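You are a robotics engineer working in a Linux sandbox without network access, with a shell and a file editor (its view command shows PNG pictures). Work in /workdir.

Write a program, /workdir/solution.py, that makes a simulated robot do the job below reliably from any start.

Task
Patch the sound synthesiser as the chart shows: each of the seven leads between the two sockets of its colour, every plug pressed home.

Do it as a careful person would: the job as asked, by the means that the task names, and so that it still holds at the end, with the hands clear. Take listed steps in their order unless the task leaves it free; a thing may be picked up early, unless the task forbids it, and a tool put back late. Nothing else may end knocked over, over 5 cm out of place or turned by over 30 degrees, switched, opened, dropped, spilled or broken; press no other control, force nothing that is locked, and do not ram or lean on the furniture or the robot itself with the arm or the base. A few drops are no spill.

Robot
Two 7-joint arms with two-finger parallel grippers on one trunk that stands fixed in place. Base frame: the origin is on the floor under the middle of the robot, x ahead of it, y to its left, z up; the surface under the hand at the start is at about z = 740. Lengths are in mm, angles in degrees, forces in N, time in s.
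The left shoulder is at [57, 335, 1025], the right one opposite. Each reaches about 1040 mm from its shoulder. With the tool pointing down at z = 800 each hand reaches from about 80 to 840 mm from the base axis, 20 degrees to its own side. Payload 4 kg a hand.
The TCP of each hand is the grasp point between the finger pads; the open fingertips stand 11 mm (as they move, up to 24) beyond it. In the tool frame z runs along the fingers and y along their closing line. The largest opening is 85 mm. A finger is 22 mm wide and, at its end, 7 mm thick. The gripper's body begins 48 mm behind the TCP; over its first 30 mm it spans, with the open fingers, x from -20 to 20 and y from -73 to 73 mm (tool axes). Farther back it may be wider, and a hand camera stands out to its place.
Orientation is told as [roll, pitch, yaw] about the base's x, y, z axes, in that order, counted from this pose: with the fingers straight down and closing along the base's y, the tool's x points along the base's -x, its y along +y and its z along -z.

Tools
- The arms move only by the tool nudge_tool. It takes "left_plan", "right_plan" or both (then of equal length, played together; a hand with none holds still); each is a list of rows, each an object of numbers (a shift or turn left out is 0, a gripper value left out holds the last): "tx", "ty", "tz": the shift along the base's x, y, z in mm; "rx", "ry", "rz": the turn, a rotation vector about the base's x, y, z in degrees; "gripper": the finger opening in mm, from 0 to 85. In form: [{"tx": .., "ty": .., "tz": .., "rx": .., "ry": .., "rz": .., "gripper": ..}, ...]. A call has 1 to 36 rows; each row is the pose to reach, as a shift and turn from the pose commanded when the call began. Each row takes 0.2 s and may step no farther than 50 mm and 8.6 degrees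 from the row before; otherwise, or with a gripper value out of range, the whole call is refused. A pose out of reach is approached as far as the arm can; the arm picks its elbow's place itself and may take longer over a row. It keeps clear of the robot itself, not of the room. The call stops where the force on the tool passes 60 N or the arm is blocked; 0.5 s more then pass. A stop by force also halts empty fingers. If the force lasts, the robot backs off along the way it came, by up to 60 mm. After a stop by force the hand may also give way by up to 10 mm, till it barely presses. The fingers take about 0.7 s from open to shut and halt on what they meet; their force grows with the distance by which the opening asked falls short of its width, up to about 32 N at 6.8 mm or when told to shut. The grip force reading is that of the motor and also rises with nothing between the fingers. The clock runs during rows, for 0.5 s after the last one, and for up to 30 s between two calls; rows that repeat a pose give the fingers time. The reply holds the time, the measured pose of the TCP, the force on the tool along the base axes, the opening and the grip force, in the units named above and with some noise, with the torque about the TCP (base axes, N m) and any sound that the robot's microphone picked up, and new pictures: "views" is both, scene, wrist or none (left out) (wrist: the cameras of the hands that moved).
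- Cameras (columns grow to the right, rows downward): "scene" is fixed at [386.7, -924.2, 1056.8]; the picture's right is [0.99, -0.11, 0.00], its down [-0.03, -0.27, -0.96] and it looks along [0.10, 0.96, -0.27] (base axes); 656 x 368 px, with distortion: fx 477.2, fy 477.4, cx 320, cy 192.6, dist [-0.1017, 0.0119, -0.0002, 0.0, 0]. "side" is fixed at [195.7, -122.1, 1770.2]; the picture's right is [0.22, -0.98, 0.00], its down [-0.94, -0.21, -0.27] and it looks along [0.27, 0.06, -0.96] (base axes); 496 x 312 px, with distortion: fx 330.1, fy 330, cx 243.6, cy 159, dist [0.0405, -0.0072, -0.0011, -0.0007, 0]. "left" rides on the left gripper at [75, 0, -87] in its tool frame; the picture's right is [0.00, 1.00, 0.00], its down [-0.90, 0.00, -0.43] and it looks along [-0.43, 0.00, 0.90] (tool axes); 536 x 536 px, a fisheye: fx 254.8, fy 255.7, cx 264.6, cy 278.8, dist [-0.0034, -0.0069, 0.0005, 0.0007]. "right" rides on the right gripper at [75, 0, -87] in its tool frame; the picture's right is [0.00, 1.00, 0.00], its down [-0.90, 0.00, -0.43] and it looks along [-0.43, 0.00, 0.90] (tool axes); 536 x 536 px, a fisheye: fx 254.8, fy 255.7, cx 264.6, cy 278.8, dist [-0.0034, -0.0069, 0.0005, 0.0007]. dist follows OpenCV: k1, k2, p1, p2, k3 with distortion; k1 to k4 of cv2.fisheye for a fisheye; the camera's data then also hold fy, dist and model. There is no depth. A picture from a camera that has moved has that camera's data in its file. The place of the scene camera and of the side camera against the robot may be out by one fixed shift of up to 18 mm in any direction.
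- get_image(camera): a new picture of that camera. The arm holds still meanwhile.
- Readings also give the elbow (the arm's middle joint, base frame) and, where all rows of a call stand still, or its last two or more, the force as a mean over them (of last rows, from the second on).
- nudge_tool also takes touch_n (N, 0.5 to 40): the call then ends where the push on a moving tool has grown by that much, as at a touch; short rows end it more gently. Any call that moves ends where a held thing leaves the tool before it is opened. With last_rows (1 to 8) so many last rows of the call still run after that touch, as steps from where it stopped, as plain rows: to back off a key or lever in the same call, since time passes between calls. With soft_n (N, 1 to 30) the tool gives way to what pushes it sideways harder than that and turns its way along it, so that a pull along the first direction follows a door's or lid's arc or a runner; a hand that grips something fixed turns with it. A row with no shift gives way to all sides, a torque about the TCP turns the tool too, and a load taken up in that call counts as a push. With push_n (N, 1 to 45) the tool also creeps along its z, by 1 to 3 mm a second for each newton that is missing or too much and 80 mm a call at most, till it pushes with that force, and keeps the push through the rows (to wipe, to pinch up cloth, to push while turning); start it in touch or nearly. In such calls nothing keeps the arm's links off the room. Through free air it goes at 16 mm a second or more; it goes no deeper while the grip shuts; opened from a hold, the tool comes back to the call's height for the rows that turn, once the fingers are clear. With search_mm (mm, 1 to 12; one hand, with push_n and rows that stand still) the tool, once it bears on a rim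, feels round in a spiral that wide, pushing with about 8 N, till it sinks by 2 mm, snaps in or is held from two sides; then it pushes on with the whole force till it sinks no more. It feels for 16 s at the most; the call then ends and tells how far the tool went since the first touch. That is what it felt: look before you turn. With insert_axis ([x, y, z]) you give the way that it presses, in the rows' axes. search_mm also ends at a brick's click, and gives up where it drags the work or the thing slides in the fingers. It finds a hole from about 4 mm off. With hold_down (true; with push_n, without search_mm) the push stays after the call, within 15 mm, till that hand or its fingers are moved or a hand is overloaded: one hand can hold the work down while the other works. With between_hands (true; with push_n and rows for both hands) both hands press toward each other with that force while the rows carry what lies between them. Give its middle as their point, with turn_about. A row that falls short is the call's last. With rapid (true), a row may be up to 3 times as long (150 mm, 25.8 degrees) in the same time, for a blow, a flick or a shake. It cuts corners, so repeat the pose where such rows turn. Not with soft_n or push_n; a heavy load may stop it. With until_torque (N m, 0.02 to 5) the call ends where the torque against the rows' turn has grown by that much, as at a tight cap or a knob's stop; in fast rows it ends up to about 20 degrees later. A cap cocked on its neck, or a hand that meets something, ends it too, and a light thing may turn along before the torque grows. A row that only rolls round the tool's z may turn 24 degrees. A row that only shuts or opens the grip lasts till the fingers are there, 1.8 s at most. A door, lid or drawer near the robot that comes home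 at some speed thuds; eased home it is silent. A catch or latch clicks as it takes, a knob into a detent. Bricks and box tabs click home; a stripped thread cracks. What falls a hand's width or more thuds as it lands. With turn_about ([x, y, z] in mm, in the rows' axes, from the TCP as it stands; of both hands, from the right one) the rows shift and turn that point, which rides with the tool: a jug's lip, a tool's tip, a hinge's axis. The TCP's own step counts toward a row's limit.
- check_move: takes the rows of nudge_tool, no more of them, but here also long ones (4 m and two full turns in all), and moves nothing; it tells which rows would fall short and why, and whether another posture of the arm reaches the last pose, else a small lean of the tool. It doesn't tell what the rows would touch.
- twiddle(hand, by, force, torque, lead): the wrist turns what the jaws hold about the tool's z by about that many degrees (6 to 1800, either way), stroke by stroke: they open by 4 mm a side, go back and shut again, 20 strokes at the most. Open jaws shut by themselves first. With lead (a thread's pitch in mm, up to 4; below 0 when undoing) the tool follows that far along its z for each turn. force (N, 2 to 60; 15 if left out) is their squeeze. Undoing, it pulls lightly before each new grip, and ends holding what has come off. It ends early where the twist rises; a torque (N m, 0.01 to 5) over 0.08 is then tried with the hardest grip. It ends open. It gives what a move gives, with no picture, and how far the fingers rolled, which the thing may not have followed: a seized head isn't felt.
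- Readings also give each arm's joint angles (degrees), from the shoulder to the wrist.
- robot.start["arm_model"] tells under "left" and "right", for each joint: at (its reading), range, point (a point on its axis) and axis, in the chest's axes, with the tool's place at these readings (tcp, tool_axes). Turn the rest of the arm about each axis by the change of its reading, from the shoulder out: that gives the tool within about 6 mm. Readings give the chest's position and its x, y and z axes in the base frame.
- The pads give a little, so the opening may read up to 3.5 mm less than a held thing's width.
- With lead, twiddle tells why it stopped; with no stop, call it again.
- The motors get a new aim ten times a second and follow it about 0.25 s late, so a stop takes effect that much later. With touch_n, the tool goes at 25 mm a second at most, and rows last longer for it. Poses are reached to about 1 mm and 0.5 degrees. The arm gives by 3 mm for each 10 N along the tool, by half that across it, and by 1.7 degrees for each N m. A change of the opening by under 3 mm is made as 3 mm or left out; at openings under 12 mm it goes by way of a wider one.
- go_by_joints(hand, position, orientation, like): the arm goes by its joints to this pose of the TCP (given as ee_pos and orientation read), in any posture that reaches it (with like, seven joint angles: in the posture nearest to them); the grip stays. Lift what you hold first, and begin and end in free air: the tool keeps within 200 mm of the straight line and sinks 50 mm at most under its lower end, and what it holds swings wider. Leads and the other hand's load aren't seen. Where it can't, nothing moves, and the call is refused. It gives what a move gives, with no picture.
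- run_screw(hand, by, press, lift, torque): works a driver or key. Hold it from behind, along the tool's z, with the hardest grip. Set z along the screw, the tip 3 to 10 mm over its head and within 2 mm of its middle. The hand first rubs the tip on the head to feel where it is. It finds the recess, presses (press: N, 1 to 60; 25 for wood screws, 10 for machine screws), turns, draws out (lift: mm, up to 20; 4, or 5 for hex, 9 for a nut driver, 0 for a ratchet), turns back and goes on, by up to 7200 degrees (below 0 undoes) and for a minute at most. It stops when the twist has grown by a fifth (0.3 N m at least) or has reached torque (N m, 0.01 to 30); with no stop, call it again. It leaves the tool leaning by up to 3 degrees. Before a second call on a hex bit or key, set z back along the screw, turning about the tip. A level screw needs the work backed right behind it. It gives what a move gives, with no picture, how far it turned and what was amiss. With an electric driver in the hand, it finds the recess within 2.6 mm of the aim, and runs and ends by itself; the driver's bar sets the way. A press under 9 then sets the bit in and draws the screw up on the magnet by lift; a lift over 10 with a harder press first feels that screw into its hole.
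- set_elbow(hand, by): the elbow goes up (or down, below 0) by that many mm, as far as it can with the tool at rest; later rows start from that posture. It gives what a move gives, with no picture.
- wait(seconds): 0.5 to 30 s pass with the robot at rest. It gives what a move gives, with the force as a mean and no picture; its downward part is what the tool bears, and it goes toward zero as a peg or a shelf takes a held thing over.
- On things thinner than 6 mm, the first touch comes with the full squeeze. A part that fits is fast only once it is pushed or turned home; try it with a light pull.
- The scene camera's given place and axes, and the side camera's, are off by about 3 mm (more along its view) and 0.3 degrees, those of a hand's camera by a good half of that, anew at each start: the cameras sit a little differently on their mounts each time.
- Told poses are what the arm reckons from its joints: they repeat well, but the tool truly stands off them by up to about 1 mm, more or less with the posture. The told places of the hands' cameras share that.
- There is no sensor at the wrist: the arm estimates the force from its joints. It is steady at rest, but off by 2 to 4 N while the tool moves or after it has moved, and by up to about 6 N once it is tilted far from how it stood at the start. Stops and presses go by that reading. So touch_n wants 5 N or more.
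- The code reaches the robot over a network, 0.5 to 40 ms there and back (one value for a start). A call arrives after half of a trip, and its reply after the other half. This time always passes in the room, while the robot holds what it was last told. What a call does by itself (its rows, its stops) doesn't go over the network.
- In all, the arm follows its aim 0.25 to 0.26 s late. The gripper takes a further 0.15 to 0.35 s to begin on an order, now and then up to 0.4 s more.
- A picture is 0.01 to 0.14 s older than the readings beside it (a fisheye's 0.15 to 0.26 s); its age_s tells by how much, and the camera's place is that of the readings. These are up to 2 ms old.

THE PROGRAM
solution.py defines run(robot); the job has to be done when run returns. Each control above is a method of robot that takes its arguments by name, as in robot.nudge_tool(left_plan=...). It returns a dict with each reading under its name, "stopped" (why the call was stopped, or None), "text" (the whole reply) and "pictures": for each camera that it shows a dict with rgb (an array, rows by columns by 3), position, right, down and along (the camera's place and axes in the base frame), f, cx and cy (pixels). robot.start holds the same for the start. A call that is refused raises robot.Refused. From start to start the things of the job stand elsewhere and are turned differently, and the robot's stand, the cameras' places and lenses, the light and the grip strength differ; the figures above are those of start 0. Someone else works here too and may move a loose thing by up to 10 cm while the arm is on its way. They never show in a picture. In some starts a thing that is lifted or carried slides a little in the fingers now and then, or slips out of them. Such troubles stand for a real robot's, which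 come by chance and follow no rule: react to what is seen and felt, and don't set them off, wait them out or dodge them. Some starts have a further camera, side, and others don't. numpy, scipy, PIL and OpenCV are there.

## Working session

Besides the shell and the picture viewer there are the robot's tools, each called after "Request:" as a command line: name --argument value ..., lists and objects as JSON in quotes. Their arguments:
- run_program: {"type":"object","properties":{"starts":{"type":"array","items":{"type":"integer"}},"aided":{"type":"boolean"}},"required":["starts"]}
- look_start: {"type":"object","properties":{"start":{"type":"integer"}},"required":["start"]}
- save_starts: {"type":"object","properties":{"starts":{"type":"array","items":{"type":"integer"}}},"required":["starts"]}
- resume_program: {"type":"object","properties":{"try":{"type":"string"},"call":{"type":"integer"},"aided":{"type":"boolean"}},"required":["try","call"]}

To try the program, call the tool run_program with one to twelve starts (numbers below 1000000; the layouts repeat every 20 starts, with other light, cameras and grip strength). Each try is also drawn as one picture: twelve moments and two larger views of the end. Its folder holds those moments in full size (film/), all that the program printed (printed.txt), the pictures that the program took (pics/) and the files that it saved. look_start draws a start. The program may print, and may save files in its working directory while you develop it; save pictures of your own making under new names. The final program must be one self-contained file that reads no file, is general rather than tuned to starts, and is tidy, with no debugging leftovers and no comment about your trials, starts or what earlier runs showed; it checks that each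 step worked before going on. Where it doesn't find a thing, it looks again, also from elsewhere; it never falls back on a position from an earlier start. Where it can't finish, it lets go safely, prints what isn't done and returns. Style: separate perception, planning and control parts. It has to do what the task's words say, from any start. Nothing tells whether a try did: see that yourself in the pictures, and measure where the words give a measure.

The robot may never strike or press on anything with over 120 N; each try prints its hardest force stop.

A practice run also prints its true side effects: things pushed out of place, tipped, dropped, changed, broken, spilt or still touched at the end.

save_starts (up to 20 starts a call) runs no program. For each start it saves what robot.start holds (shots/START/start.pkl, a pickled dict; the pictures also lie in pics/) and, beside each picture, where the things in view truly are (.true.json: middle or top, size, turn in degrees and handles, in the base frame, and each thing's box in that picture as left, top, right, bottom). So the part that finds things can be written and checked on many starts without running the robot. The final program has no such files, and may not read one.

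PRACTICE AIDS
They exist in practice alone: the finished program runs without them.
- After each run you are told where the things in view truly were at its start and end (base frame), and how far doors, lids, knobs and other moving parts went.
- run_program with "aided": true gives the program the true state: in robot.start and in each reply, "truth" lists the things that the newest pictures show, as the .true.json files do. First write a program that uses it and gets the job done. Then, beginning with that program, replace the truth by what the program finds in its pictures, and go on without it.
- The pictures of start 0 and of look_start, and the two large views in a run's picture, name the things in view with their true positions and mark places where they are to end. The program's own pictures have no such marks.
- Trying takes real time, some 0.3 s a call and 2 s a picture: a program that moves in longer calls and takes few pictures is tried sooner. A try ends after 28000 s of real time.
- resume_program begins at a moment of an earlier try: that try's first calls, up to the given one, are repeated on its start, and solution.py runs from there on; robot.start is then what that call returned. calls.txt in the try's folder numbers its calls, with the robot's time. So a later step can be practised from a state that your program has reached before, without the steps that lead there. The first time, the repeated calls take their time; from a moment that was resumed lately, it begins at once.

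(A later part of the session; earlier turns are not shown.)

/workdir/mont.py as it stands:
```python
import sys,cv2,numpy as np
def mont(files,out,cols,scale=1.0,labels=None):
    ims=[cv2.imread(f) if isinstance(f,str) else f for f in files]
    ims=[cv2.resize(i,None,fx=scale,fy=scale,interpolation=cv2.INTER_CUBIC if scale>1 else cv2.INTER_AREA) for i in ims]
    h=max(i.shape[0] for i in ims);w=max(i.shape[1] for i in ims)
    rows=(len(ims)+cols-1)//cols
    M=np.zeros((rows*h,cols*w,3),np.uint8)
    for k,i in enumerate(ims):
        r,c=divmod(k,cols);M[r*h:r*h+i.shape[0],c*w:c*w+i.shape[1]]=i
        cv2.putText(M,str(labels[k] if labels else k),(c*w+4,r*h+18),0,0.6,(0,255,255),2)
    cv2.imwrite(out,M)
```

```bash
cd /workdir; cat src/f_plan.py src/g_control.py
```

```text
# ======================================================================================
# Planning
# ======================================================================================

GRIP_SLANT = 35.0
UPRIGHT_GRIP = Plug(np.array([9.35, 0.0, 32.5]),
                    np.array([np.sin(np.radians(GRIP_SLANT)), 0.0, np.cos(np.radians(GRIP_SLANT))]))
WIDE, HANDOVER_OPENING, SOCKET_OPENING, TABLE_OPENING = 85.0, 44.0, 26.0, 21.0
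SAFE_Z, HANG_Z, CARRY_Z = 900.0, 880.0, 890.0
HAND_GAP = 45.0


def _gripper_cloud():
    """Points on the outside of the nearly shut gripper and its wrist, in the tool's frame."""
    boxes = [((-11, 11), (14, 21), (24, 8, -6)), ((-14, 14), (20, 41), (-20,)), ((-20, 0, 20), (30, 64), (-48, -78)),
             ((65, 95), (0, 24), (-80, -118)), ((-55,), (0, 35), (-85, -125))]
    points = [(x, side * y, z) for xs, ys, zs in boxes for x in xs for y in ys for z in zs for side in (-1, 1)]
    points += [52.0 * heading(degrees) + z * Z for degrees in range(0, 360, 45) for z in (-130, -190, -250, -310)]
    return np.unique(np.array(points, float), axis=0)


GRIPPER_CLOUD = _gripper_cloud()


def box_distance(frame, low, high, points):
    """Distance from each point to a box in a frame; below 0 inside it."""
    local = frame.local(points)
    outside = np.maximum(np.asarray(low) - local, local - np.asarray(high))
    return np.linalg.norm(np.maximum(outside, 0.0), axis=-1) + np.minimum(outside.max(axis=-1), 0.0)


@dataclass
class Room:
    """What is known of the things on the table."""
    panel: Pose = None
    chart: Pose = None
    lying: dict = field(default_factory=dict)
    seated: dict = field(default_factory=dict)

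    @property
    def table_z(self):
        return self.panel.p[2] - PANEL_HEIGHT

    def socket(self, socket):
        return self.panel.world(socket_place(socket))

    def clearance(self, pose, ignore=None):
        """How far a gripper at this pose stays from the case, the chart and the seated plugs."""
        points = pose.world(GRIPPER_CLOUD)
        gaps = [box_distance(self.panel, (CASE_FRONT, -CASE_HALF_WIDTH, -PANEL_HEIGHT),
                             (CASE_BACK, CASE_HALF_WIDTH, 2.0), points).min()]
        if self.chart:
            gaps.append(box_distance(self.chart, (-CHART_HALF_WIDTH, 0.0, -150.0),
                                     (CHART_HALF_WIDTH, CHART_LENGTH, 4.0), points).min())
        for socket in self.seated.keys() - {ignore}:
            place = socket_place(socket)
            gaps.append(box_distance(self.panel, place - (5, 5, 0), place + (5, 5, 55), points).min())
        return float(min(gaps))


class Reach:
    """An arm's joints: where it can put its tool, and in which posture."""

    NEAREST = 275.0
    USUAL = np.radians([-30.0, 40.0, -70.0, 90.0, 40.0, 75.0, 120.0])

    def __init__(self, hand, model, chest):
        self.hand, self.side = hand, SIDE[hand]
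        self.zero, self.limits = np.radians(model["at"]), np.radians(model["range"])
        self.points, self.axes = np.array(model["point"], float) + chest, unit(model["axis"])
        self.tool = Pose(np.array(model["tcp"], float) + chest, np.array(model["tool_axes"], float).T)
        self.shoulder, elbow, wrist = self.points[[1, 3, 5]]
        self.upper, self.fore = np.linalg.norm(elbow - self.shoulder), np.linalg.norm(wrist - elbow)
        self.wrist = -np.linalg.norm(wrist - self.tool.p) * Z

    def excess(self, pose):
        """How far the wrist of a pose lies out of reach; below 0 within it."""
        distance = np.linalg.norm(pose.world(self.wrist) - self.shoulder)
        return max(distance - (self.upper + self.fore - 14.0), self.NEAREST - distance)

    def leaned(self, pose, most=40.0):
        """The pose, leaned about the fingertips just enough to come within reach."""
        pivot = pose.world(FINGER_TIP * Z)
        axis = np.cross(Z, self.shoulder - pivot)
        for degrees in sorted(np.arange(-most, most + 1.0, 2.0), key=abs):
            leaning = placing(FINGER_TIP * Z, pivot, turn(axis, degrees) @ pose.R)
            if self.excess(leaning) <= 0.0:
                return leaning
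        return pose

    def pushed_out(self, pose):
        """The pose, moved ahead as far as it takes to unfold the arm."""
        while np.linalg.norm(pose.world(self.wrist) - self.shoulder) < self.NEAREST:
            pose = pose.shifted(5.0 * X)
        return pose

    def _chain(self, joints):
        link, points, axes = Pose(np.zeros(3), np.eye(3)), [], []
        for point, axis, R in zip(self.points, self.axes, Rotation.from_rotvec(self.axes * (joints - self.zero)[:, None]).as_matrix()):
            points.append(link.world(point))
            axes.append(link.R @ axis)
            link = Pose(link.world(point - R @ point), link.R @ R)
        return Pose(link.world(self.tool.p), link.R @ self.tool.R), np.array(points), np.array(axes)

    def _solve(self, joints, pose, elbow=None):
        """Joints for a pose by the least motion, as the robot's own control has it, and the error left."""
        for _ in range(40):
            tool, points, axes = self._chain(joints)
            error = np.r_[(pose.p - tool.p) / 300.0, Rotation.from_matrix(pose.R @ tool.R.T).as_rotvec()]
            slopes = np.r_[np.cross(axes, tool.p - points).T / 300.0, axes.T]
            left = np.linalg.norm(error)
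            if elbow is not None:
                error = np.r_[error, (elbow - points[3]) / 600.0]
                slopes = np.r_[slopes, (np.cross(axes, points[3] - points) * (np.arange(7) < 3)[:, None]).T / 600.0]
            if np.linalg.norm(error) < (0.003 if elbow is None else 0.02):
                break
            error *= min(1.0, 0.3 / np.linalg.norm(error))
            for _ in range(2):
                step = np.linalg.solve(slopes.T @ slopes + 0.001 * np.eye(7), slopes.T @ error)
                slopes = slopes * ((joints + step > self.limits[:, 0]) & (joints + step < self.limits[:, 1]))
            joints = np.clip(joints + step, *self.limits.T)
        return joints, left

    def posture(self, pose, swivel):
        """Joints for a pose with the elbow swung out to the arm's own side by so many degrees."""
        line = pose.world(self.wrist) - self.shoulder
        distance = np.linalg.norm(line)
        along = min((self.upper ** 2 - self.fore ** 2 + distance ** 2) / (2 * distance), self.upper)
        outward = turn(line, -self.side * swivel) @ unit(np.cross(np.cross(line, Z), line))
        joints = self.USUAL.copy()
        joints[6] -= np.radians(self.side * tool_yaw(self.hand, pose.R))
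        return self._solve(joints, pose, self.shoulder + along * unit(line) + np.sqrt(self.upper ** 2 - along ** 2) * outward)

    def better_posture(self, joints, poses):
        """A posture at the first pose that follows the others more easily than this one, if that is called for."""
        ease = self._ease(joints, poses)
        if ease > 6.0:
            return None
        postures = [self.posture(poses[0], swivel)[0] for swivel in (45.0, 30.0, 60.0, 75.0)]
        eases = [min(self._ease(posture, poses), 15.0) for posture in postures]
        return postures[int(np.argmax(eases))] if max(eases) > ease + 4.0 else None

    def _ease(self, joints, poses):
        """How many degrees a posture has to spare, at the worst, as the tool follows these poses."""
        worst = np.inf
        for pose in poses:
            joints, error = self._solve(joints, pose)
            q = np.degrees(joints)
            worst = min(worst, q[1] - 8.0, 150.0 - abs(q[0]), 160.0 - abs(q[2]), q[4] + 25.0, q[5] - 8.0,
                        122.0 - q[5], q[6] + 110.0, 30.0 - 1500.0 * error)
        return worst


def tool_yaw(hand, R):
    """The tool's yaw, within the turn that the hand's last joint can follow."""
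    return SIDE[hand] * ((SIDE[hand] * (bearing(R[:, 1]) - 90.0) + 110.0) % 360.0 - 110.0)


def between(hand, start, end, share):
    """A pose on the way between two, yawing the way round that the wrist allows."""
    first, last = tool_yaw(hand, start.R), tool_yaw(hand, end.R)
    level = Pose(start.p, turn(Z, -first) @ start.R).blend(Pose(end.p, turn(Z, -last) @ end.R), share)
    return Pose(level.p, turn(Z, first + share * (last - first)) @ level.R)


def patch_order(patch):
    """The colours in an order that fills each column from the back, away from the hand."""
    left, order = dict(patch), []

    def hindered(colour):
        return sum(column == other_column and row > other_row for column, row in left[colour]
                   for other, sockets in left.items() if other != colour for other_column, other_row in sockets)

    while left:
        order.append(min(left, key=hindered))
        del left[order[-1]]
    return order


def park_pose(hand):
    return Pose(np.array([430.0, SIDE[hand] * 300.0, 980.0]), attitude(0.0, -10.0))


def survey_poses(room, hand):
    """Poses from which the hand's camera looks down on its half of the table."""
    side, middle = SIDE[hand], room.panel.p
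    places = [(-10.0, 290.0, 200.0), (-80.0, 110.0, 190.0), (110.0, 330.0, 230.0), (-90.0, 400.0, 220.0)]
    return [Pose(middle + (x, side * y, z), TOOL_DOWN) for x, y, z in places]


def chart_view(room, hand, attempt):
    side = SIDE[hand]
    return Pose(room.panel.world((-40.0 - 20.0 * attempt, side * 50.0 * attempt, 290.0 + 10.0 * attempt)),
                attitude(bearing(room.panel.R[:, 0]) - side * 8.0 * attempt, -40.0))


@dataclass
class Pick:
    hand: str
    plug: Plug
    pose: Pose
    merit: float


def table_grasps(room, reach, hand, plug):
    """Grasps from above on a lying plug's barrel, with their merits."""
    side = SIDE[hand]
    for half_turn in (0.0, 180.0):
        yaw = (side * bearing(plug.axis) + half_turn + 35.0) % 360.0 - 35.0
        if yaw > 215.0:
            continue
        pose = placing((FINGER_TIP - 4.0) * Z, plug.at(14.0), attitude(side * yaw, 0.0))
        pose = reach.leaned(pose, most=20.0)
        tips = pose.world([(x, y, FINGER_TIP) for x in (-11.0, 11.0) for y in (-12.0, 12.0)])
        pose = pose.shifted((room.table_z + 1.0 - tips[:, 2].min()) * Z)
        room_to_spare = min(room.clearance(pose.backed(back)) for back in (0.0, 40.0, 80.0))
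        if reach.excess(pose) <= 2.0 and room_to_spare > 2.0:
            yield pose, min(room_to_spare, 20.0) - 0.6 * angle_between(pose.R[:, 2], -Z) - 0.02 * abs(yaw - 60.0)


def choose_pick(room, reaches, plugs, penalties, hands=HANDS):
    picks = [Pick(hand, plug, pose, merit - penalty - 0.1 * max(0.0, -SIDE[hand] * plug.middle[1] + 40.0))
             for plug, penalty in zip(plugs, penalties) for hand in hands
             for pose, merit in table_grasps(room, reaches[hand], hand, plug)]
    return max(picks, key=lambda choice: choice.merit, default=None)


def look_down_pose(room, reach, hand, grasp):
    """A pose that has the camera over a grasp's plug and its neighbours."""
    for ahead in (45.0, 20.0, 0.0, -30.0):
        pose = reach.leaned(grasp.backed(130.0).shifted(ahead * heading(tool_yaw(hand, grasp.R))))
        if room.clearance(pose) > 25.0:
            break
    return pose


def upright(grip, shoulder, yaw):
    """The tool pose that has a held plug's shoulder at a place, with its pin straight down."""
    return placing(grip.shoulder, shoulder, attitude(yaw, -float(np.clip(grip_slant(grip), 15.0, 50.0))))


def fit_to_insert(grip):
    """Whether a plug held like this can go home before the pads meet the panel, and is held firmly."""
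    corner = np.array([FINGER_HALF_WIDTH, 0.0, FINGER_TIP])
    barrel = np.array([grip.at(behind) for behind in np.arange(0.5, BARREL, 1.0)])
    in_pads = ((np.abs(barrel[:, 0]) < FINGER_HALF_WIDTH) & (barrel[:, 2] < FINGER_TIP)).sum()
    return 22.0 < grip_slant(grip) < 48.0 and (grip.shoulder - corner) @ grip.axis > 2.0 and in_pads >= 8


def hang_spot(room, receiver):
    """Where a free plug should hang for a hand, so that bare table lies behind it in the pictures."""
    return np.array([np.clip(room.panel.p[0] - 90.0, 400.0, 480.0),
                     np.clip(room.panel.p[1] - SIDE[receiver] * 170.0, -290.0, 290.0), HANG_Z])


def hang_pose(holder, grip, spot):
    """The holder's pose that lets the middle of the lead's free plug hang at a spot."""
    R = attitude(-SIDE[holder] * 50.0, -15.0)
    cord = -R @ grip.axis
    hanging = 35.0 * unit(cord * [1.0, 1.0, 0.0]) - (CORD_LENGTH - 45.0 * ((1.0 + cord[2]) / 2) ** 3) * Z
    return placing(grip.at(BARREL + RELIEF), spot + (BARREL / 2 + RELIEF) * Z - hanging, R)


def side_look(receiver, middle, attempt=0):
    """A pose for the first look at a hanging plug, well off the way the hand will come."""
    way = heading(-SIDE[receiver] * (78.0 - 14.0 * attempt))
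    return upright(UPRIGHT_GRIP, middle - (95.0 + 30.0 * attempt) * way + 25.0 * Z, -SIDE[receiver] * 56.0)


def front_look(receiver, middle):
    """A pose for the second look at a hanging plug, from where the hand will come."""
    yaw = -SIDE[receiver] * 24.0
    return upright(UPRIGHT_GRIP, middle - 65.0 * heading(yaw) + 25.0 * Z, yaw)


def air_grasp(reach, plug, holder):
    """The tool pose that takes a hanging plug nearly in the upright grip, clear of the holder's pose."""
    def grasp(swing, roll_share, steepest):
        yaw = -reach.side * swing
        roll = np.degrees(np.arctan2(plug.axis @ heading(yaw + 90.0), -plug.axis[2]))
        followed = roll_share * np.clip(roll, -25.0, 25.0)
        R = turn(heading(yaw), followed) @ attitude(yaw, -GRIP_SLANT)
        lean = grip_slant(plug.seen_from(Pose(plug.middle, R))) - GRIP_SLANT
        pitched = np.clip(lean, -30.0, steepest)
        pose = placing(UPRIGHT_GRIP.middle, plug.middle, R @ turn(Y, pitched))
        return pose, (0.5 * abs(roll - followed) + 0.7 * abs(lean - pitched) + 3.0 * max(abs(lean - pitched) - 9.0, 0.0)
                      + 0.1 * abs(swing - 30.0) + 0.2 * max(pitched - 8.0, 0.0)
                      + max(HAND_GAP - hand_gap(pose, holder), 0.0) + max(reach.excess(pose), 0.0))

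    options = itertools.product(np.arange(6.0, 55.0, 6.0), (1.0, 0.5, 0.0), (24.0, 18.0, 12.0, 6.0))
    return min((grasp(*option) for option in options), key=lambda choice: choice[1])[0]


def socket_yaw(room, reach, grip, socket):
    """The yaw from which a hand reaches a socket and best keeps off the plugs around it."""
    yaws = bearing(room.panel.R[:, 0]) - reach.side * np.arange(-36.0, 37.0, 6.0)

    def merit(yaw):
        pose = upright(grip, room.socket(socket), yaw)
        return (min(room.clearance(pose.shifted(20.0 * Z), socket), 12.0) - 0.1 * abs(yaw + reach.side * 18.0)
                - 0.3 * max(reach.excess(pose), 0.0))

    return max(yaws, key=merit)


def waiting_pose(room, reach, grip, socket, yaw):
    """Where a hand holds its plug while the other, at this yaw, works at a socket."""
    away = np.clip(-reach.side * yaw + 45.0, 25.0, 70.0)
    place = room.socket(socket) + (-20.0, reach.side * 130.0, 0.0)
    return reach.pushed_out(upright(grip, np.r_[place[:2], CARRY_Z], -reach.side * away))


def inspection_pose(room, hand):
    yaw = bearing(room.panel.R[:, 0]) - SIDE[hand] * 20.0
    return Pose(room.panel.world((-60.0, SIDE[hand] * 105.0, 150.0)), attitude(yaw, -22.0))


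def _way_round(room, reach, hand, start, end):
    """Three poses to pass through between two others, over the seated plugs and clear of the chart."""
    def lifted(pose):
        return pose if pose.p[2] >= SAFE_Z else reach.leaned(pose.shifted((SAFE_Z - pose.p[2]) * Z))

    if np.linalg.norm((end.p - start.p)[:2]) < 15.0:
        return start, between(hand, start, end, 0.5), end
    wanted = min(15.0, room.clearance(lifted(start)) - 2.0, room.clearance(lifted(end)) - 2.0)
    stops = [lifted(start), lifted(end)]
    for back in (0.0, 60.0, 120.0, 180.0):
        corner = between(hand, *stops, 0.5)
        corner = Pose(np.array([corner.p[0] - back, corner.p[1], corner.p[2]]), corner.R)
        way = [between(hand, a, b, share) for a, b in ((stops[0], corner), (corner, stops[1])) for share in (0.2, 0.4, 0.6, 0.8, 1.0)]
        if min(room.clearance(pose) for pose in way) >= wanted:
            break
    return stops[0], corner, stops[1]


def hand_gap(left, right):
    return float(np.linalg.norm(left.world(GRIPPER_CLOUD)[:, None] - right.world(GRIPPER_CLOUD), axis=2).min())


def route(room, reaches, starts, ends):
    """Legs that take the hands to their ends, clear of the room and of each other."""
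    ways = {hand: _way_round(room, reaches[hand], hand, starts[hand], ends[hand]) if hand in ends else (starts[hand],) * 3
            for hand in HANDS}
    legs = [{hand: ways[hand][k] for hand in HANDS} for k in range(3)]
    wanted = min(60.0, hand_gap(**legs[0]) - 2.0, hand_gap(**legs[2]) - 2.0)
    passing = [{hand: between(hand, a[hand], b[hand], share) for hand in HANDS}
               for a, b in (legs[:2], legs[1:]) for share in (0.25, 0.5, 0.75, 1.0)]
    if min(hand_gap(**poses) for poses in passing) < wanted:
        spread = max(0.0, 215.0 - (legs[1]["left"].p[1] - legs[1]["right"].p[1])) / len(ends)
        legs[1] = {hand: pose.shifted(SIDE[hand] * spread * Y) for hand, pose in legs[1].items()}
    return [{hand: leg[hand] for hand in ends} for leg in legs] + [ends]


# ======================================================================================
# Control
# ======================================================================================

ROW_MM, ROW_DEGREES, MOST_ROWS = 46.0, 8.0, 34
ARM_GIVE = 0.45


class Setback(Exception):
    """A step didn't work; the job takes stock and goes on from there."""


class Arms:
    """Both arms with their grippers and cameras."""

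    def __init__(self, robot):
        self.robot, self.state = robot, robot.start
        self.mounts = dict.fromkeys(HANDS, CAMERA_IN_TOOL)

    def pose(self, hand):
        turned = Rotation.from_euler("xyz", self.state[hand + "_orientation"], degrees=True).as_matrix()
        return Pose(np.array(self.state[hand + "_ee_pos"], float), turned @ TOOL_DOWN)

    def poses(self):
        return {hand: self.pose(hand) for hand in HANDS}

    def joints(self, hand):
        return np.radians(self.state[hand + "_joint angles"])

    def width(self, hand):
        return float(self.state[hand + "_width"])

    def lift_force(self, hand):
        return float(self.state[hand + "_contact_force"][2])

    def view(self, hand, picture):
        return View(picture, self.pose(hand), self.width(hand), self.mounts[hand])

    def look(self, hand):
        return self.view(hand, self.robot.get_image(camera=hand)["pictures"][hand])

    def wait(self, seconds):
        self.state = self.robot.wait(seconds=seconds)

    def _nudge(self, plans, **options):
        try:
            self.state = self.robot.nudge_tool(**{hand + "_plan": rows for hand, rows in plans.items()}, **options)
        except self.robot.Refused as refusal:
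            raise Setback(f"a move was refused: {refusal}") from refusal
        return self.state

    def _rows(self, hand, poses, opening):
        start, rows = self.pose(hand), []
        for pose in poses:
            spin = Rotation.from_matrix(pose.R @ start.R.T).as_rotvec(degrees=True)
            rows.append(dict(zip(("tx", "ty", "tz", "rx", "ry", "rz"), map(float, np.r_[pose.p - start.p, spin]))))
            if opening is not None:
                rows[-1]["gripper"] = opening
        return rows

    def steps(self, legs, step=ROW_MM):
        """The poses of the moving hands, row by row."""
        now = {hand: self.pose(hand) for hand in HANDS if any(hand in leg for leg in legs)}
        steps = []
        for leg in legs:
            goal, size = {**now, **leg}, 0.0
            for hand in now:
                way = [between(hand, now[hand], goal[hand], share) for share in np.linspace(0.0, 1.0, 5)]
                distance, angle = np.max([a.gap(b) for a, b in zip(way, way[1:])], axis=0)
                size = max(size, 4 * distance / step, 4 * angle / ROW_DEGREES)
            count = int(np.ceil(size - 1e-6))
            steps += [{hand: between(hand, now[hand], goal[hand], (k + 1) / count) for hand in now} for k in range(count)]
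            now = goal
        return steps or [now]

    def move(self, legs, openings=None, step=ROW_MM, rest=0, touch=None):
        """Take the hands through the legs' poses. Gives whether a touch ended the move."""
        steps = self.steps(legs, step)
        steps += steps[-1:] * rest
        options = {} if touch is None else {"touch_n": touch}
        while steps:
            starts = self.poses()
            batch = list(itertools.takewhile(lambda poses: all(starts[hand].gap(pose)[1] < 165.0 for hand, pose in poses.items()),
                                             steps[:MOST_ROWS]))
            steps = steps[len(batch):]
            reply = self._nudge({hand: self._rows(hand, [poses[hand] for poses in batch], (openings or {}).get(hand))
                                 for hand in batch[0]}, **options)
            if reply["stopped"] and touch is not None:
                return True
            if reply["stopped"]:
                raise Setback(reply["stopped"])
            for hand, pose in batch[-1].items():
                distance, angle = self.pose(hand).gap(pose)
                if touch is None and (distance > 20.0 or angle > 5.0):
                    raise Setback(f"the {hand} hand fell short by {distance:.0f} mm and {angle:.0f} degrees")
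        return False

    def take_posture(self, hand, joints):
        """Bring the arm into another posture for the pose that it has."""
        try:
            self.state = self.robot.go_by_joints(hand=hand, position=self.state[hand + "_ee_pos"],
                                                 orientation=self.state[hand + "_orientation"], like=np.degrees(joints).tolist())
        except self.robot.Refused as refusal:
            print(f"The {hand} arm keeps its posture: {refusal}")

    def settle(self, hand, pose, tolerance=0.5):
        """Bring a hand to a nearby pose as closely as the arm allows."""
        for _ in range(3):
            self.move([{hand: pose}], step=12.0)
            if np.linalg.norm((self.pose(hand).p - pose.p)[:2]) < tolerance:
                break

    def grip(self, hand, opening):
        self._nudge({hand: [{"gripper": opening}]})
        return self.width(hand)

    def press(self, hand, force, search=None):
        """Push straight down, then take the load off again. Gives the pose reached and whether it snapped."""
        options = {"search_mm": search} if search else {}
        reply = self._nudge({hand: [{}] * (3 if search else 10)}, push_n=force, insert_axis=[0.0, 0.0, -1.0], **options)
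        reached, snapped = self.pose(hand), "snap" in str(reply.get("heard"))
        if self.lift_force(hand) > 6.0:
            self._nudge({hand: [{"tz": ARM_GIVE * self.lift_force(hand)}]})
        return reached, snapped
```

```bash
cd /workdir; cat dev/debug.py dev/off.py sh.py; ls runs/014_start5 | head; wc -l runs/014_start*/trace.txt
```

```text
# ---- development only ----
import pickle as _pk, functools as _ft, traceback as _tb
np.set_printoptions(precision=1,suppress=True,linewidth=200)
_LOG=[]; _S={}
class _Proxy:
    def __init__(s,r): s.r=r; s.start=r.start; s.Refused=r.Refused; _LOG.append(('start',{},r.start)); _S['o']=r.start
    def __getattr__(s,n):
        f=getattr(s.r,n)
        def g(**k):
            o=f(**k); _LOG.append((n,k,o))
            if 'truth' in o: _S['truth']=o['truth']
            if 'left_ee_pos' in o:
                _S['o']=o
                if o.get('heard') or (o['stopped'] and 'as much as was asked' not in o['stopped']): _p('  !',o.get('heard'),(o['stopped'] or '')[:150])
            return o
        return g
_TF=[]
def _p(*a): _TF.append(' '.join(map(str,(f"[{len(_LOG)-1}|{_S['o']['time']:.0f}]",)+a)))
_print=print
def print(*a): _p('>>',*a); _print(f"[{len(_LOG)-1}]",*[str(x)[:110] if 'Traceback' not in str(x) else x for x in a])
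def _tr(colour,pt):
    t=[x for x in _S.get('truth',[]) if x['name']==colour+' plug']
    if not t: return ''
    x=min(t,key=lambda x:np.linalg.norm(np.array(x['centre'])-pt)); return f"err {pt-np.array(x['centre'])} tilt {x['tilt']}/{x['yaw']:.0f}"
def _wrapfn(name,show):
    f=globals()[name]
    def g(*a,**k):
        r=f(*a,**k); _p('  ',name,show(r,*a,**k)); return r
    globals()[name]=g
_wrapfn('hanging_plug',lambda r,views,c,around,reach:r and f"{len(views)} {r.score:.2f} off {r.shoulder-around} tilt {angle_between(r.axis,-Z):.0f} "+_tr(c,r.at(10)))
_wrapfn('held_plug',lambda r,own,c,g,other=None:f"{'2' if other else '1'} {r.score:.2f} {g.shoulder} {grip_slant(g):.1f} -> {r.shoulder} {grip_slant(r):.1f} tilt {angle_between(own.tool.R@r.axis,-Z):.1f} "+_tr(c,own.tool.world(r.at(10))))
_wrapfn('standing_plug',lambda r,v,c,p,s:f"{c} {s} h {r[0]} m {r[1]:.2f}")
_wrapfn('read_chart',lambda r,*a:f"{r} {a[1].p}")
def _wrapm(cls,name,show=None):
    f=getattr(cls,name)
    def g(s,*a,**k):
        if not show: _p(name,*[x for x in a if isinstance(x,(str,tuple,list))])
        r=f(s,*a,**k)
        if show: _p('  ',name,show(s,r,*a,**k))
        return r
    setattr(cls,name,g)
_wrapfn('air_grasp',lambda r,reach,plug,holder:f"gap {hand_gap(r,holder):.0f} rpy {Rotation.from_matrix(r.R@TOOL_DOWN.T).as_euler('xyz',degrees=True).round()}")
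for _n in 'survey pick_up hand_over put_down plug_in unplug inspect face_socket'.split(): _wrapm(Job,_n)
_wrapm(Job,'close_on',lambda s,r,h,p:f"{h} w {s.arms.width(h)} f {s.arms.state[h+'_grasp_force']} {s.grips[h].shoulder} {grip_slant(s.grips[h]):.0f} at {p.middle}")
def _aim(s,r,c,h,so): _S['mouth']=r; return f"{r-s.room.socket(so)} viewfit {_S['pv'].world(socket_place(so))-r}"
_pi=Job.panel_in
def _pin(s,v): _S['pv']=_pi(s,v); return _S['pv']
Job.panel_in=_pin
_wrapm(Job,'aim',_aim)
def _ent(s,r,c,h,so,yaw):
    t=s.arms.pose(h); d=(t.p-r[0].p)@turn(Z,yaw); _S['level']=r[0]; return f"fwd/left/z {d} F {s.arms.state[h+'_contact_force']} search {r[1]} "+_tr(c,t.world(s.grips[h].at(10)))
_wrapm(Job,'enter',_ent)
_wrapm(Arms,'press',lambda s,r,h,f,search=None:f"{f} {r[0].p-_S['level'].p} {r[1]}")
_wrapm(Arms,'take_posture',lambda s,r,h,j:f"{h} {np.degrees(s.joints(h)).round().astype(int)}")
_run=run
def run(robot):
    try: _run(_Proxy(robot))
    except Exception: print(_tb.format_exc())
    finally:
        for n,k,o in _LOG:
            for p in o.get('pictures',{}).values(): p['rgb']=cv2.imencode('.png',np.asarray(p['rgb']))[1]
        open('trace.txt','w').write('\n'.join(_TF)+'\n')
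        _pk.dump(_LOG,open('log.pkl','wb'))
import pickle,glob,json,time,sys,os
sys.path.insert(0,'/workdir')
from mont import mont
for _f in sorted(glob.glob('/workdir/src/*.py')): exec(compile(open(_f).read(),_f,'exec'))
np.set_printoptions(precision=2,suppress=True,linewidth=200)
def tpose(o,h): return Pose(np.array(o[h+'_ee_pos'],float),Rotation.from_euler('xyz',o[h+'_orientation'],degrees=True).as_matrix()@TOOL_DOWN)
def startview(i,h,mount=CAMERA_IN_TOOL):
    s=pickle.load(open(f'/workdir/shots/{i}/start.pkl','rb')); return View(s['pictures'][h],tpose(s,h),s[h+'_width'],mount)
def logviews(run):
    log=pickle.load(open(glob.glob(f'/workdir/runs/{run}*')[0]+'/log.pkl','rb')); last=None; out=[]
    for n,k,o in log:
        if 'left_ee_pos' in o: last=o
        for h,p in o.get('pictures',{}).items():
            if np.ndim(p['rgb'])<3: p['rgb']=cv2.imdecode(p['rgb'],1)
            if h in HANDS and last: out.append((h,p,tpose(last,h),last[h+'_width'],last))
    return out
def bgr(v,g=1): return np.ascontiguousarray(np.clip((v.rgb/255)**g*255,0,255).astype(np.uint8)[...,::-1])
def dots(im,uv,s=1,col=(0,0,255),r=1):
    for u in np.reshape(uv,(-1,2)): cv2.circle(im,tuple(int(a) for a in np.round(((u+.5)*s-.5)*8)),r*8,col,-1,cv2.LINE_AA,3)
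def runviews(run):
    d=glob.glob(f'/workdir/runs/{run}*')[0]; i=int(d.split('start')[-1])
    M={}; L=logviews(run)
    for h in HANDS:
        f=[x for x in L if x[0]==h and x[4].get('arm_model')]
        if f: M[h]=camera_mount([View(*f[0][1:4])]); continue
        if os.path.exists(f'/workdir/shots/{i}/start.pkl'): M[h]=camera_mount([startview(i,h)])
    return [(h,View(p,T,w,M[h]),o) for h,p,T,w,o in L]
def truths(i):
    T={}
    for f in glob.glob(f'/workdir/shots/{i}/pics/*.true.json'):
        for t in json.load(open(f))['things']:
            T.setdefault(t['name'],{})[tuple(t['centre'])]=t
    return {k:list(v.values()) for k,v in T.items()}
def zoom(v,pt,half=60,s=4,g=1):
    c=np.round(v.project(pt)).astype(int); im=cv2.copyMakeBorder(bgr(v,g),half,half,half,half,0)
    c=np.clip(c,0,535)
    return cv2.resize(im[c[1]:c[1]+2*half,c[0]:c[0]+2*half],None,fx=s,fy=s,interpolation=cv2.INTER_CUBIC),c-half
def load(run):
    """views by call number"""
    d=glob.glob(f'/workdir/runs/{run}*')[0] if '_' not in run else f'/workdir/runs/{run}'
    log=pickle.load(open(d+'/log.pkl','rb')); st=log[0][2]; M={}
    dec=lambda p:{**p,'rgb':cv2.imdecode(p['rgb'],1) if np.ndim(p['rgb'])<3 else p['rgb']}
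    for h in HANDS: M[h]=camera_mount([View(dec(st['pictures'][h]),tpose(st,h),st[h+'_width'])])
    def view(i):
        n,k,o=log[i]; h=k['camera']; last=[x[2] for x in log[:i] if 'left_ee_pos' in x[2]][-1]
        v=View(dec(o['pictures'][h]),tpose(last,h),last[h+'_width'],M[h]); v.hand=h; v.truth=o.get('truth'); return v
    return log,view
def sheet(run,calls,name='v/a.png',cols=3,scale=0.8,g=0.7):
    log,view=load(run); ims=[]
    for i in calls:
        if log[i][0]!='get_image': continue
        v=view(i); im=cv2.resize(bgr(v,g),None,fx=scale,fy=scale,interpolation=cv2.INTER_AREA); cv2.putText(im,f'{i} {v.hand[0]}',(4,18),0,.6,(0,255,255),1); ims.append(im)
    while len(ims)%cols: ims.append(0*ims[0])
    cv2.imwrite(name,np.vstack([np.hstack(ims[k:k+cols]) for k in range(0,len(ims),cols)]))
import sys
exec(open('/workdir/dev/off.py').read())
calls=[]
for a in sys.argv[2:]:
    calls+=list(range(int(a.split('-')[0]),int(a.split('-')[-1])+1))
sheet(sys.argv[1],calls)
calls.txt
film
film.png
log.pkl
pics
printed.txt
solution.py
trace.txt
  1049 runs/014_start0/trace.txt
   261 runs/014_start12/trace.txt
   187 runs/014_start5/trace.txt
   187 runs/014_start7/trace.txt
  1684 total
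```

```bash
cd /workdir; cut -c1-220 runs/014_start7/trace.txt | head -70; echo ------; cut -c1-220 runs/014_start12/trace.txt | head -70
```

```text
[2|19]    take_posture left [-53  48 -90  90  48  90 144]
[4|23]    take_posture right [-10  37 -77  76  36  94 119]
[6|26]    read_chart {'red': [(0, 0), (1, 0)], 'yellow': [(1, 1), (2, 0)], 'orange': [(2, 1), (3, 0)], 'blue': [(0, 1), (3, 1)], 'purple': [(3, 2), (4, 0)], 'green': [(1, 2), (4, 1)], 'white': [(4, 2), (5, 0)]} [729.3 -7
[6|26] survey ['red', 'yellow', 'orange', 'blue', 'purple', 'green', 'white']
[9|29] pick_up red
[16|40]    close_on left w 11.2 f 42.0 [14.4 -0.  19.2] 90 at [580.5 318.4 745.5]
[17|42] hand_over red left
[19|48]    hanging_plug 1 1.04 off [ 24.4   7.8 -24.7] tilt 3 err [ 9.5 14.8 -7.8] tilt 2/125
[21|50]    hanging_plug 2 0.90 off [ -8.3 -13.4 -10.7] tilt 3 err [10.7  3.1 -4.5] tilt 3/124
[21|50]    air_grasp gap 106 rpy [  3. -34.  28.]
[23|54]    close_on right w 10.4 f 41.8 [10.2  0.  32.8] 35 at [457.8 205.  870.5]
[23|54] hand_over red right
[28|64]    hanging_plug 1 0.91 off [  3.5 -15.9 -31.1] tilt 16 err [ 11.6 -29.2 -14.6] tilt 17/171
[30|66]    hanging_plug 2 1.04 off [-14.9  28.7   2.4] tilt 16 err [ 0.2 -1.8  0.3] tilt 17/171
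[30|66]    air_grasp gap 54 rpy [ -7. -20. -40.]
[32|70]    close_on left w 10.8 f 41.4 [ 8.7 -0.  32.9] 35 at [ 436.  -119.   876.2]
[32|70] plug_in red left (0, 0)
[34|72]    held_plug 1 0.95 [ 8.7 -0.  32.9] 35.0 -> [ 8.7 -0.2 33.2] 34.3 tilt 0.8 err [ 0.2 -1.2  0.3] tilt 0/-165
[34|72]    aim [1.4 0.9 0. ] viewfit [-1.3  0.4  0.9]
[40|78]    held_plug 1 0.93 [ 8.7 -0.2 33.2] 34.3 -> [ 8.8 -0.1 33.6] 33.8 tilt 0.7 err [ 0.7 -0.5 -0.2] tilt 1/-165
[40|78]    aim [0.3 1.4 0. ] viewfit [-0.3  0.1  0.2]
[42|81]    enter fwd/left/z [ 0.2 -0.2 -8.1] F [-3.1, 0.7, 7.2] search False err [ 0.8 -1.1 -0.6] tilt 2/-165
[43|84]   ! snap 
[44|84]    press 20.0 [ -0.3   0.  -14. ] True
[47|86]    standing_plug red (0, 0) h 0.5 m 0.97
[47|86] plug_in red right (1, 0)
[49|89]    held_plug 1 0.90 [10.2  0.  32.8] 35.2 -> [11.2 -0.1 34.2] 35.2 tilt 0.2 err [10.   2.8 -6.3] tilt 1/110
[49|89]    aim [0.3 1.9 0. ] viewfit [-0.5 -0.2  0.3]
[52|93]    enter fwd/left/z [-0.8 -0.3 -5.5] F [0.0, -1.4, 1.3] search False err [10.2  3.3 -5.9] tilt 1/110
[54|96]    press 20.0 [-0.8 -0.2 -5.9] False
[55|97] >> red lead: the pin didn't go into its socket
[55|97] plug_in red right (1, 0)
[57|98]    held_plug 1 0.90 [11.2 -0.1 34.2] 35.2 -> [11.3 -0.1 34.2] 35.4 tilt 0.5 err [11.1  2.8 -5.8] tilt 1/109
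[57|98]    aim [0.4 2.2 0. ] viewfit [-0.6 -0.2  0.4]
[59|102]    enter fwd/left/z [-0.2 -0.3 -5.7] F [0.1, -0.1, -0.7] search False err [10.9  2.7 -6.2] tilt 1/110
[61|105]    press 20.0 [-0.2 -0.  -6.1] False
[62|106] >> red lead: the pin didn't go into its socket
[62|106] plug_in red right (1, 0)
[64|107]    held_plug 1 0.90 [11.3 -0.1 34.2] 35.4 -> [11.3 -0.2 34. ] 35.9 tilt 0.6 err [10.6  3.2 -5.6] tilt 1/110
[64|107]    aim [-0.   2.2  0. ] viewfit [-0.4 -0.1  0.3]
[66|111]    enter fwd/left/z [-0.2 -0.1 -5.1] F [0.8, 0.5, -1.2] search False err [10.3  3.  -5.6] tilt 1/110
[68|114]    press 20.0 [-0.1  0.  -5.5] False
[69|115] >> red lead: the pin didn't go into its socket
[69|115] plug_in red right (1, 0)
[71|116]    held_plug 1 0.91 [11.3 -0.2 34. ] 35.9 -> [11.2 -0.2 33.8] 35.9 tilt 0.2 err [10.6  3.2 -5.1] tilt 1/110
[71|116]    aim [-0.2  2.4  0. ] viewfit [-0.6 -0.2  0.4]
[73|120]    enter fwd/left/z [ 0.6 -0.1 -4.9] F [1.0, 1.1, 0.5] search False err [10.9  3.3 -5.3] tilt 1/110
[75|123]    press 20.0 [ 0.5  0.5 -5.6] False
[76|124] >> red lead: the pin didn't go into its socket
[76|124] plug_in red right (1, 0)
[78|125]    held_plug 1 0.92 [11.2 -0.2 33.8] 35.9 -> [11.2 -0.1 33.8] 36.2 tilt 0.2 err [10.1  2.5 -5.3] tilt 1/110
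[78|125]    aim [0.1 2.1 0. ] viewfit [-0.3 -0.1  0.2]
[81|129]    enter fwd/left/z [-0.3 -0.9 -5.1] F [1.0, -0.2, 1.1] search False err [10.7  3.1 -5.5] tilt 1/110
[83|132]    press 20.0 [-0.3 -0.6 -5.5] False
[84|133] >> red lead: the pin didn't go into its socket
[84|133] plug_in red right (1, 0)
[86|134]    held_plug 1 0.90 [11.2 -0.1 33.8] 36.2 -> [11.3 -0.1 33.9] 36.2 tilt 0.2 err [10.4  2.6 -5.5] tilt 1/110
[86|134]    aim [-1.1  1.8  0. ] viewfit [ 0.4  0.1 -0.3]
[88|138]    enter fwd/left/z [ 0.1 -0.2 -5.2] F [0.7, -0.8, -0.3] search False err [10.6  2.6 -5.6] tilt 1/110
[90|141]    press 20.0 [ 0.1  0.1 -5.6] False
[91|142] >> red lead: the pin didn't go into its socket
[91|142] plug_in red right (1, 0)
[93|143]    held_plug 1 0.92 [11.3 -0.1 33.9] 36.2 -> [11.5 -0.1 34. ] 36.7 tilt 0.4 err [10.4  2.8 -5.6] tilt 1/110
[93|143]    aim [-0.1  2.   0. ] viewfit [-0.3 -0.1  0.2]
[96|147]    enter fwd/left/z [ 0.3 -0.3 -5.2] F [-0.2, -0.5, 0.2] search False err [11.   2.8 -5.5] tilt 1/110
[98|150]    press 20.0 [ 0.3  0.2 -5.6] False
[99|151] >> red lead: the pin didn't go into its socket
[99|151] plug_in red right (1, 0)
[101|152]    held_plug 1 0.92 [11.5 -0.1 34. ] 36.7 -> [11.5 -0.4 34.2] 36.2 tilt 0.7 err [10.8  3.  -6.2] tilt 1/110
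[101|152]    aim [-0.   1.8  0. ] viewfit [-0.1 -0.   0.1]
------
[2|5]    take_posture left [ -41   53 -103   86   53  103  127]
[4|8]    take_posture right [-21  32 -80  80  32  93 125]
[6|11]    read_chart {'red': [(0, 0), (1, 0)], 'yellow': [(1, 1), (2, 0)], 'orange': [(2, 1), (3, 0)], 'blue': [(0, 1), (3, 1)], 'purple': [(3, 2), (4, 0)], 'green': [(1, 2), (4, 1)], 'white': [(4, 2), (5, 0)]} [646.5 -2
[6|11] survey ['red', 'yellow', 'orange', 'blue', 'purple', 'green', 'white']
[9|14] pick_up red
[16|26]    close_on left w 11.2 f 42.4 [14.3  0.  19.2] 90 at [476.  258.8 745.5]
[17|29] hand_over red left
[19|35]    hanging_plug 1 1.04 off [ 18.8  12.1 -24.4] tilt 9 err [ 9.1 16.4 -7.5] tilt 4/123
[21|37]    hanging_plug 2 0.89 off [-10.7 -17.6  -9. ] tilt 5 err [ 4.6  3.7 -2.6] tilt 5/122
[21|37]    air_grasp gap 100 rpy [  4. -32.  28.]
[23|40]    close_on right w 11.2 f 42.9 [ 8.8  0.  32.3] 35 at [410.9 171.6 872.4]
[23|40] hand_over red right
[28|50]    hanging_plug 1 1.05 off [  2.1   1.  -27.6] tilt 12 err [  4.2 -10.1  -5.8] tilt 16/173
[30|52]    hanging_plug 2 1.03 off [-7.7  9.8 -7.7] tilt 16 err [-0.2 -1.  -1. ] tilt 16/173
[30|52]    air_grasp gap 47 rpy [ -6. -20. -34.]
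[32|56]    close_on left w 11.2 f 42.7 [ 9.5  0.  32.5] 35 at [ 400.6 -153.2  869.9]
[32|56] plug_in red left (0, 0)
[34|60]    held_plug 1 0.90 [ 9.5  0.  32.5] 35.0 -> [ 8.8  0.2 31.5] 35.0 tilt 0.2 err [ 0.5  0.2 -0.9] tilt 0/-156
[34|60]    aim [ 0.6 -0.7  0. ] viewfit [-0.1  0.   0.1]
[36|63]    enter fwd/left/z [ 0.1  0.5 -8.5] F [-0.6, 2.8, 9.2] search False err [ 0.4  0.4 -0.6] tilt 0/-156
[37|65]   ! snap 
[38|66]    press 20.0 [ -0.    0.5 -14.5] True
[41|68]    standing_plug red (0, 0) h 0.0 m 0.97
[41|68] plug_in red right (1, 0)
[43|71]    held_plug 1 0.93 [ 8.8  0.  32.3] 35.0 -> [ 9.5  0.3 33.1] 35.5 tilt 0.5 err [ 6.2  2.9 -3.8] tilt 1/115
[43|71]    aim [ 0.1 -0.2  0. ] viewfit [ 0.7  0.2 -0.5]
[46|75]    enter fwd/left/z [-0.7  0.2 -3.5] F [-0.9, -0.9, 3.2] search False err [ 6.2  3.8 -3.6] tilt 1/115
[48|78]    press 20.0 [-0.9 -0.1 -3.9] False
[49|79] >> red lead: the pin didn't go into its socket
[49|79] plug_in red right (1, 0)
[51|80]    held_plug 1 0.94 [ 9.5  0.3 33.1] 35.5 -> [ 9.6  0.1 33.5] 35.0 tilt 0.6 err [ 6.3  2.7 -3.5] tilt 0/115
[51|80]    aim [-0.1  0.1  0. ] viewfit [ 0.5  0.2 -0.4]
[53|83]    enter fwd/left/z [-0.8  0.3 -4.1] F [-1.0, -1.6, 1.0] search False err [ 6.   3.  -4.2] tilt 1/114
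[55|86]    press 20.0 [-0.9  0.2 -4.5] False
[56|87] >> red lead: the pin didn't go into its socket
[56|87] plug_in red right (1, 0)
[58|88]    held_plug 1 0.92 [ 9.6  0.1 33.5] 35.0 -> [ 9.5  0.2 33.1] 35.5 tilt 0.3 err [ 5.5  3.  -3.3] tilt 1/115
[58|88]    aim [0.2 0.6 0. ] viewfit [ 0.4  0.2 -0.3]
[62|93]    enter fwd/left/z [-0.2 -0.1 -3.6] F [-0.8, -0.6, 1.3] search False err [ 6.   3.4 -3.6] tilt 1/115
[64|96]    press 20.0 [-0.5  0.1 -4.1] False
[65|97] >> red lead: the pin didn't go into its socket
[65|97] plug_in red right (1, 0)
[67|98]    held_plug 1 0.90 [ 9.5  0.2 33.1] 35.5 -> [ 9.6  0.2 33.1] 36.0 tilt 0.5 err [ 5.5  2.8 -3.9] tilt 1/115
[67|98]    aim [0.3 0.8 0. ] viewfit [ 0.1  0.  -0.1]
[69|101]    enter fwd/left/z [-0.5  0.5 -3.5] F [-0.6, -0.6, 2.0] search False err [ 5.7  3.1 -3.5] tilt 0/115
[71|105]    press 20.0 [-0.9  0.4 -3.9] False
[72|105] >> red lead: the pin didn't go into its socket
[72|105] plug_in red right (1, 0)
[74|106]    held_plug 1 0.92 [ 9.6  0.2 33.1] 36.0 -> [ 9.8  0.3 33.3] 36.0 tilt 0.4 err [ 5.7  3.4 -3.8] tilt 1/115
[74|106]    aim [0.1 0.6 0. ] viewfit [ 0.6  0.2 -0.4]
[76|110]    enter fwd/left/z [-0.6 -0.1 -4. ] F [-0.3, -1.4, 2.1] search False err [ 5.5  3.2 -4.1] tilt 1/115
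[78|113]    press 20.0 [-0.7 -0.1 -4.4] False
[79|114] >> red lead: the pin didn't go into its socket
[79|114] plug_in red right (1, 0)
[81|115]    held_plug 1 0.89 [ 9.8  0.3 33.3] 36.0 -> [ 9.5  0.  33. ] 36.0 tilt 0.1 err [ 5.7  3.4 -4. ] tilt 1/115
[81|115]    aim [-0.1  0.3  0. ] viewfit [ 0.7  0.3 -0.5]
[84|119]    enter fwd/left/z [ 0.3  0.1 -3.5] F [0.2, -0.6, 2.0] search False err [ 6.   3.6 -3.6] tilt 1/115
[86|122]    press 20.0 [ 0.1  0.4 -3.9] False
[87|123] >> red lead: the pin didn't go into its socket
[87|123] plug_in red right (1, 0)
[89|124]    held_plug 1 0.92 [ 9.5  0.  33. ] 36.0 -> [ 9.6  0.2 33.1] 36.0 tilt 0.2 err [ 5.6  2.9 -3.8] tilt 1/115
[89|124]    aim [-0.4 -0.   0. ] viewfit [ 0.8  0.3 -0.5]
[91|127]    enter fwd/left/z [-0.3  0.  -3.5] F [0.2, -0.5, 2.7] search False err [ 6.2  4.  -3.6] tilt 1/115
[93|130]    press 20.0 [-0.5  0.1 -3.9] False
[94|131] >> red lead: the pin didn't go into its socket
[94|131] plug_in red right (1, 0)
[96|132]    held_plug 1 0.92 [ 9.6  0.2 33.1] 36.0 -> [ 9.6  0.  33.2] 35.7 tilt 0.4 err [ 6.   2.8 -4.2] tilt 1/115
[96|132]    aim [-0.1  0.2  0. ] viewfit [ 0.7  0.2 -0.5]
[98|136]    enter fwd/left/z [ 0.1  0.  -3.8] F [-0.8, -0.7, 1.8] search False err [ 6.   3.2 -3.9] tilt 1/115
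[100|139]    press 20.0 [-0.1  0.1 -4.2] False
```

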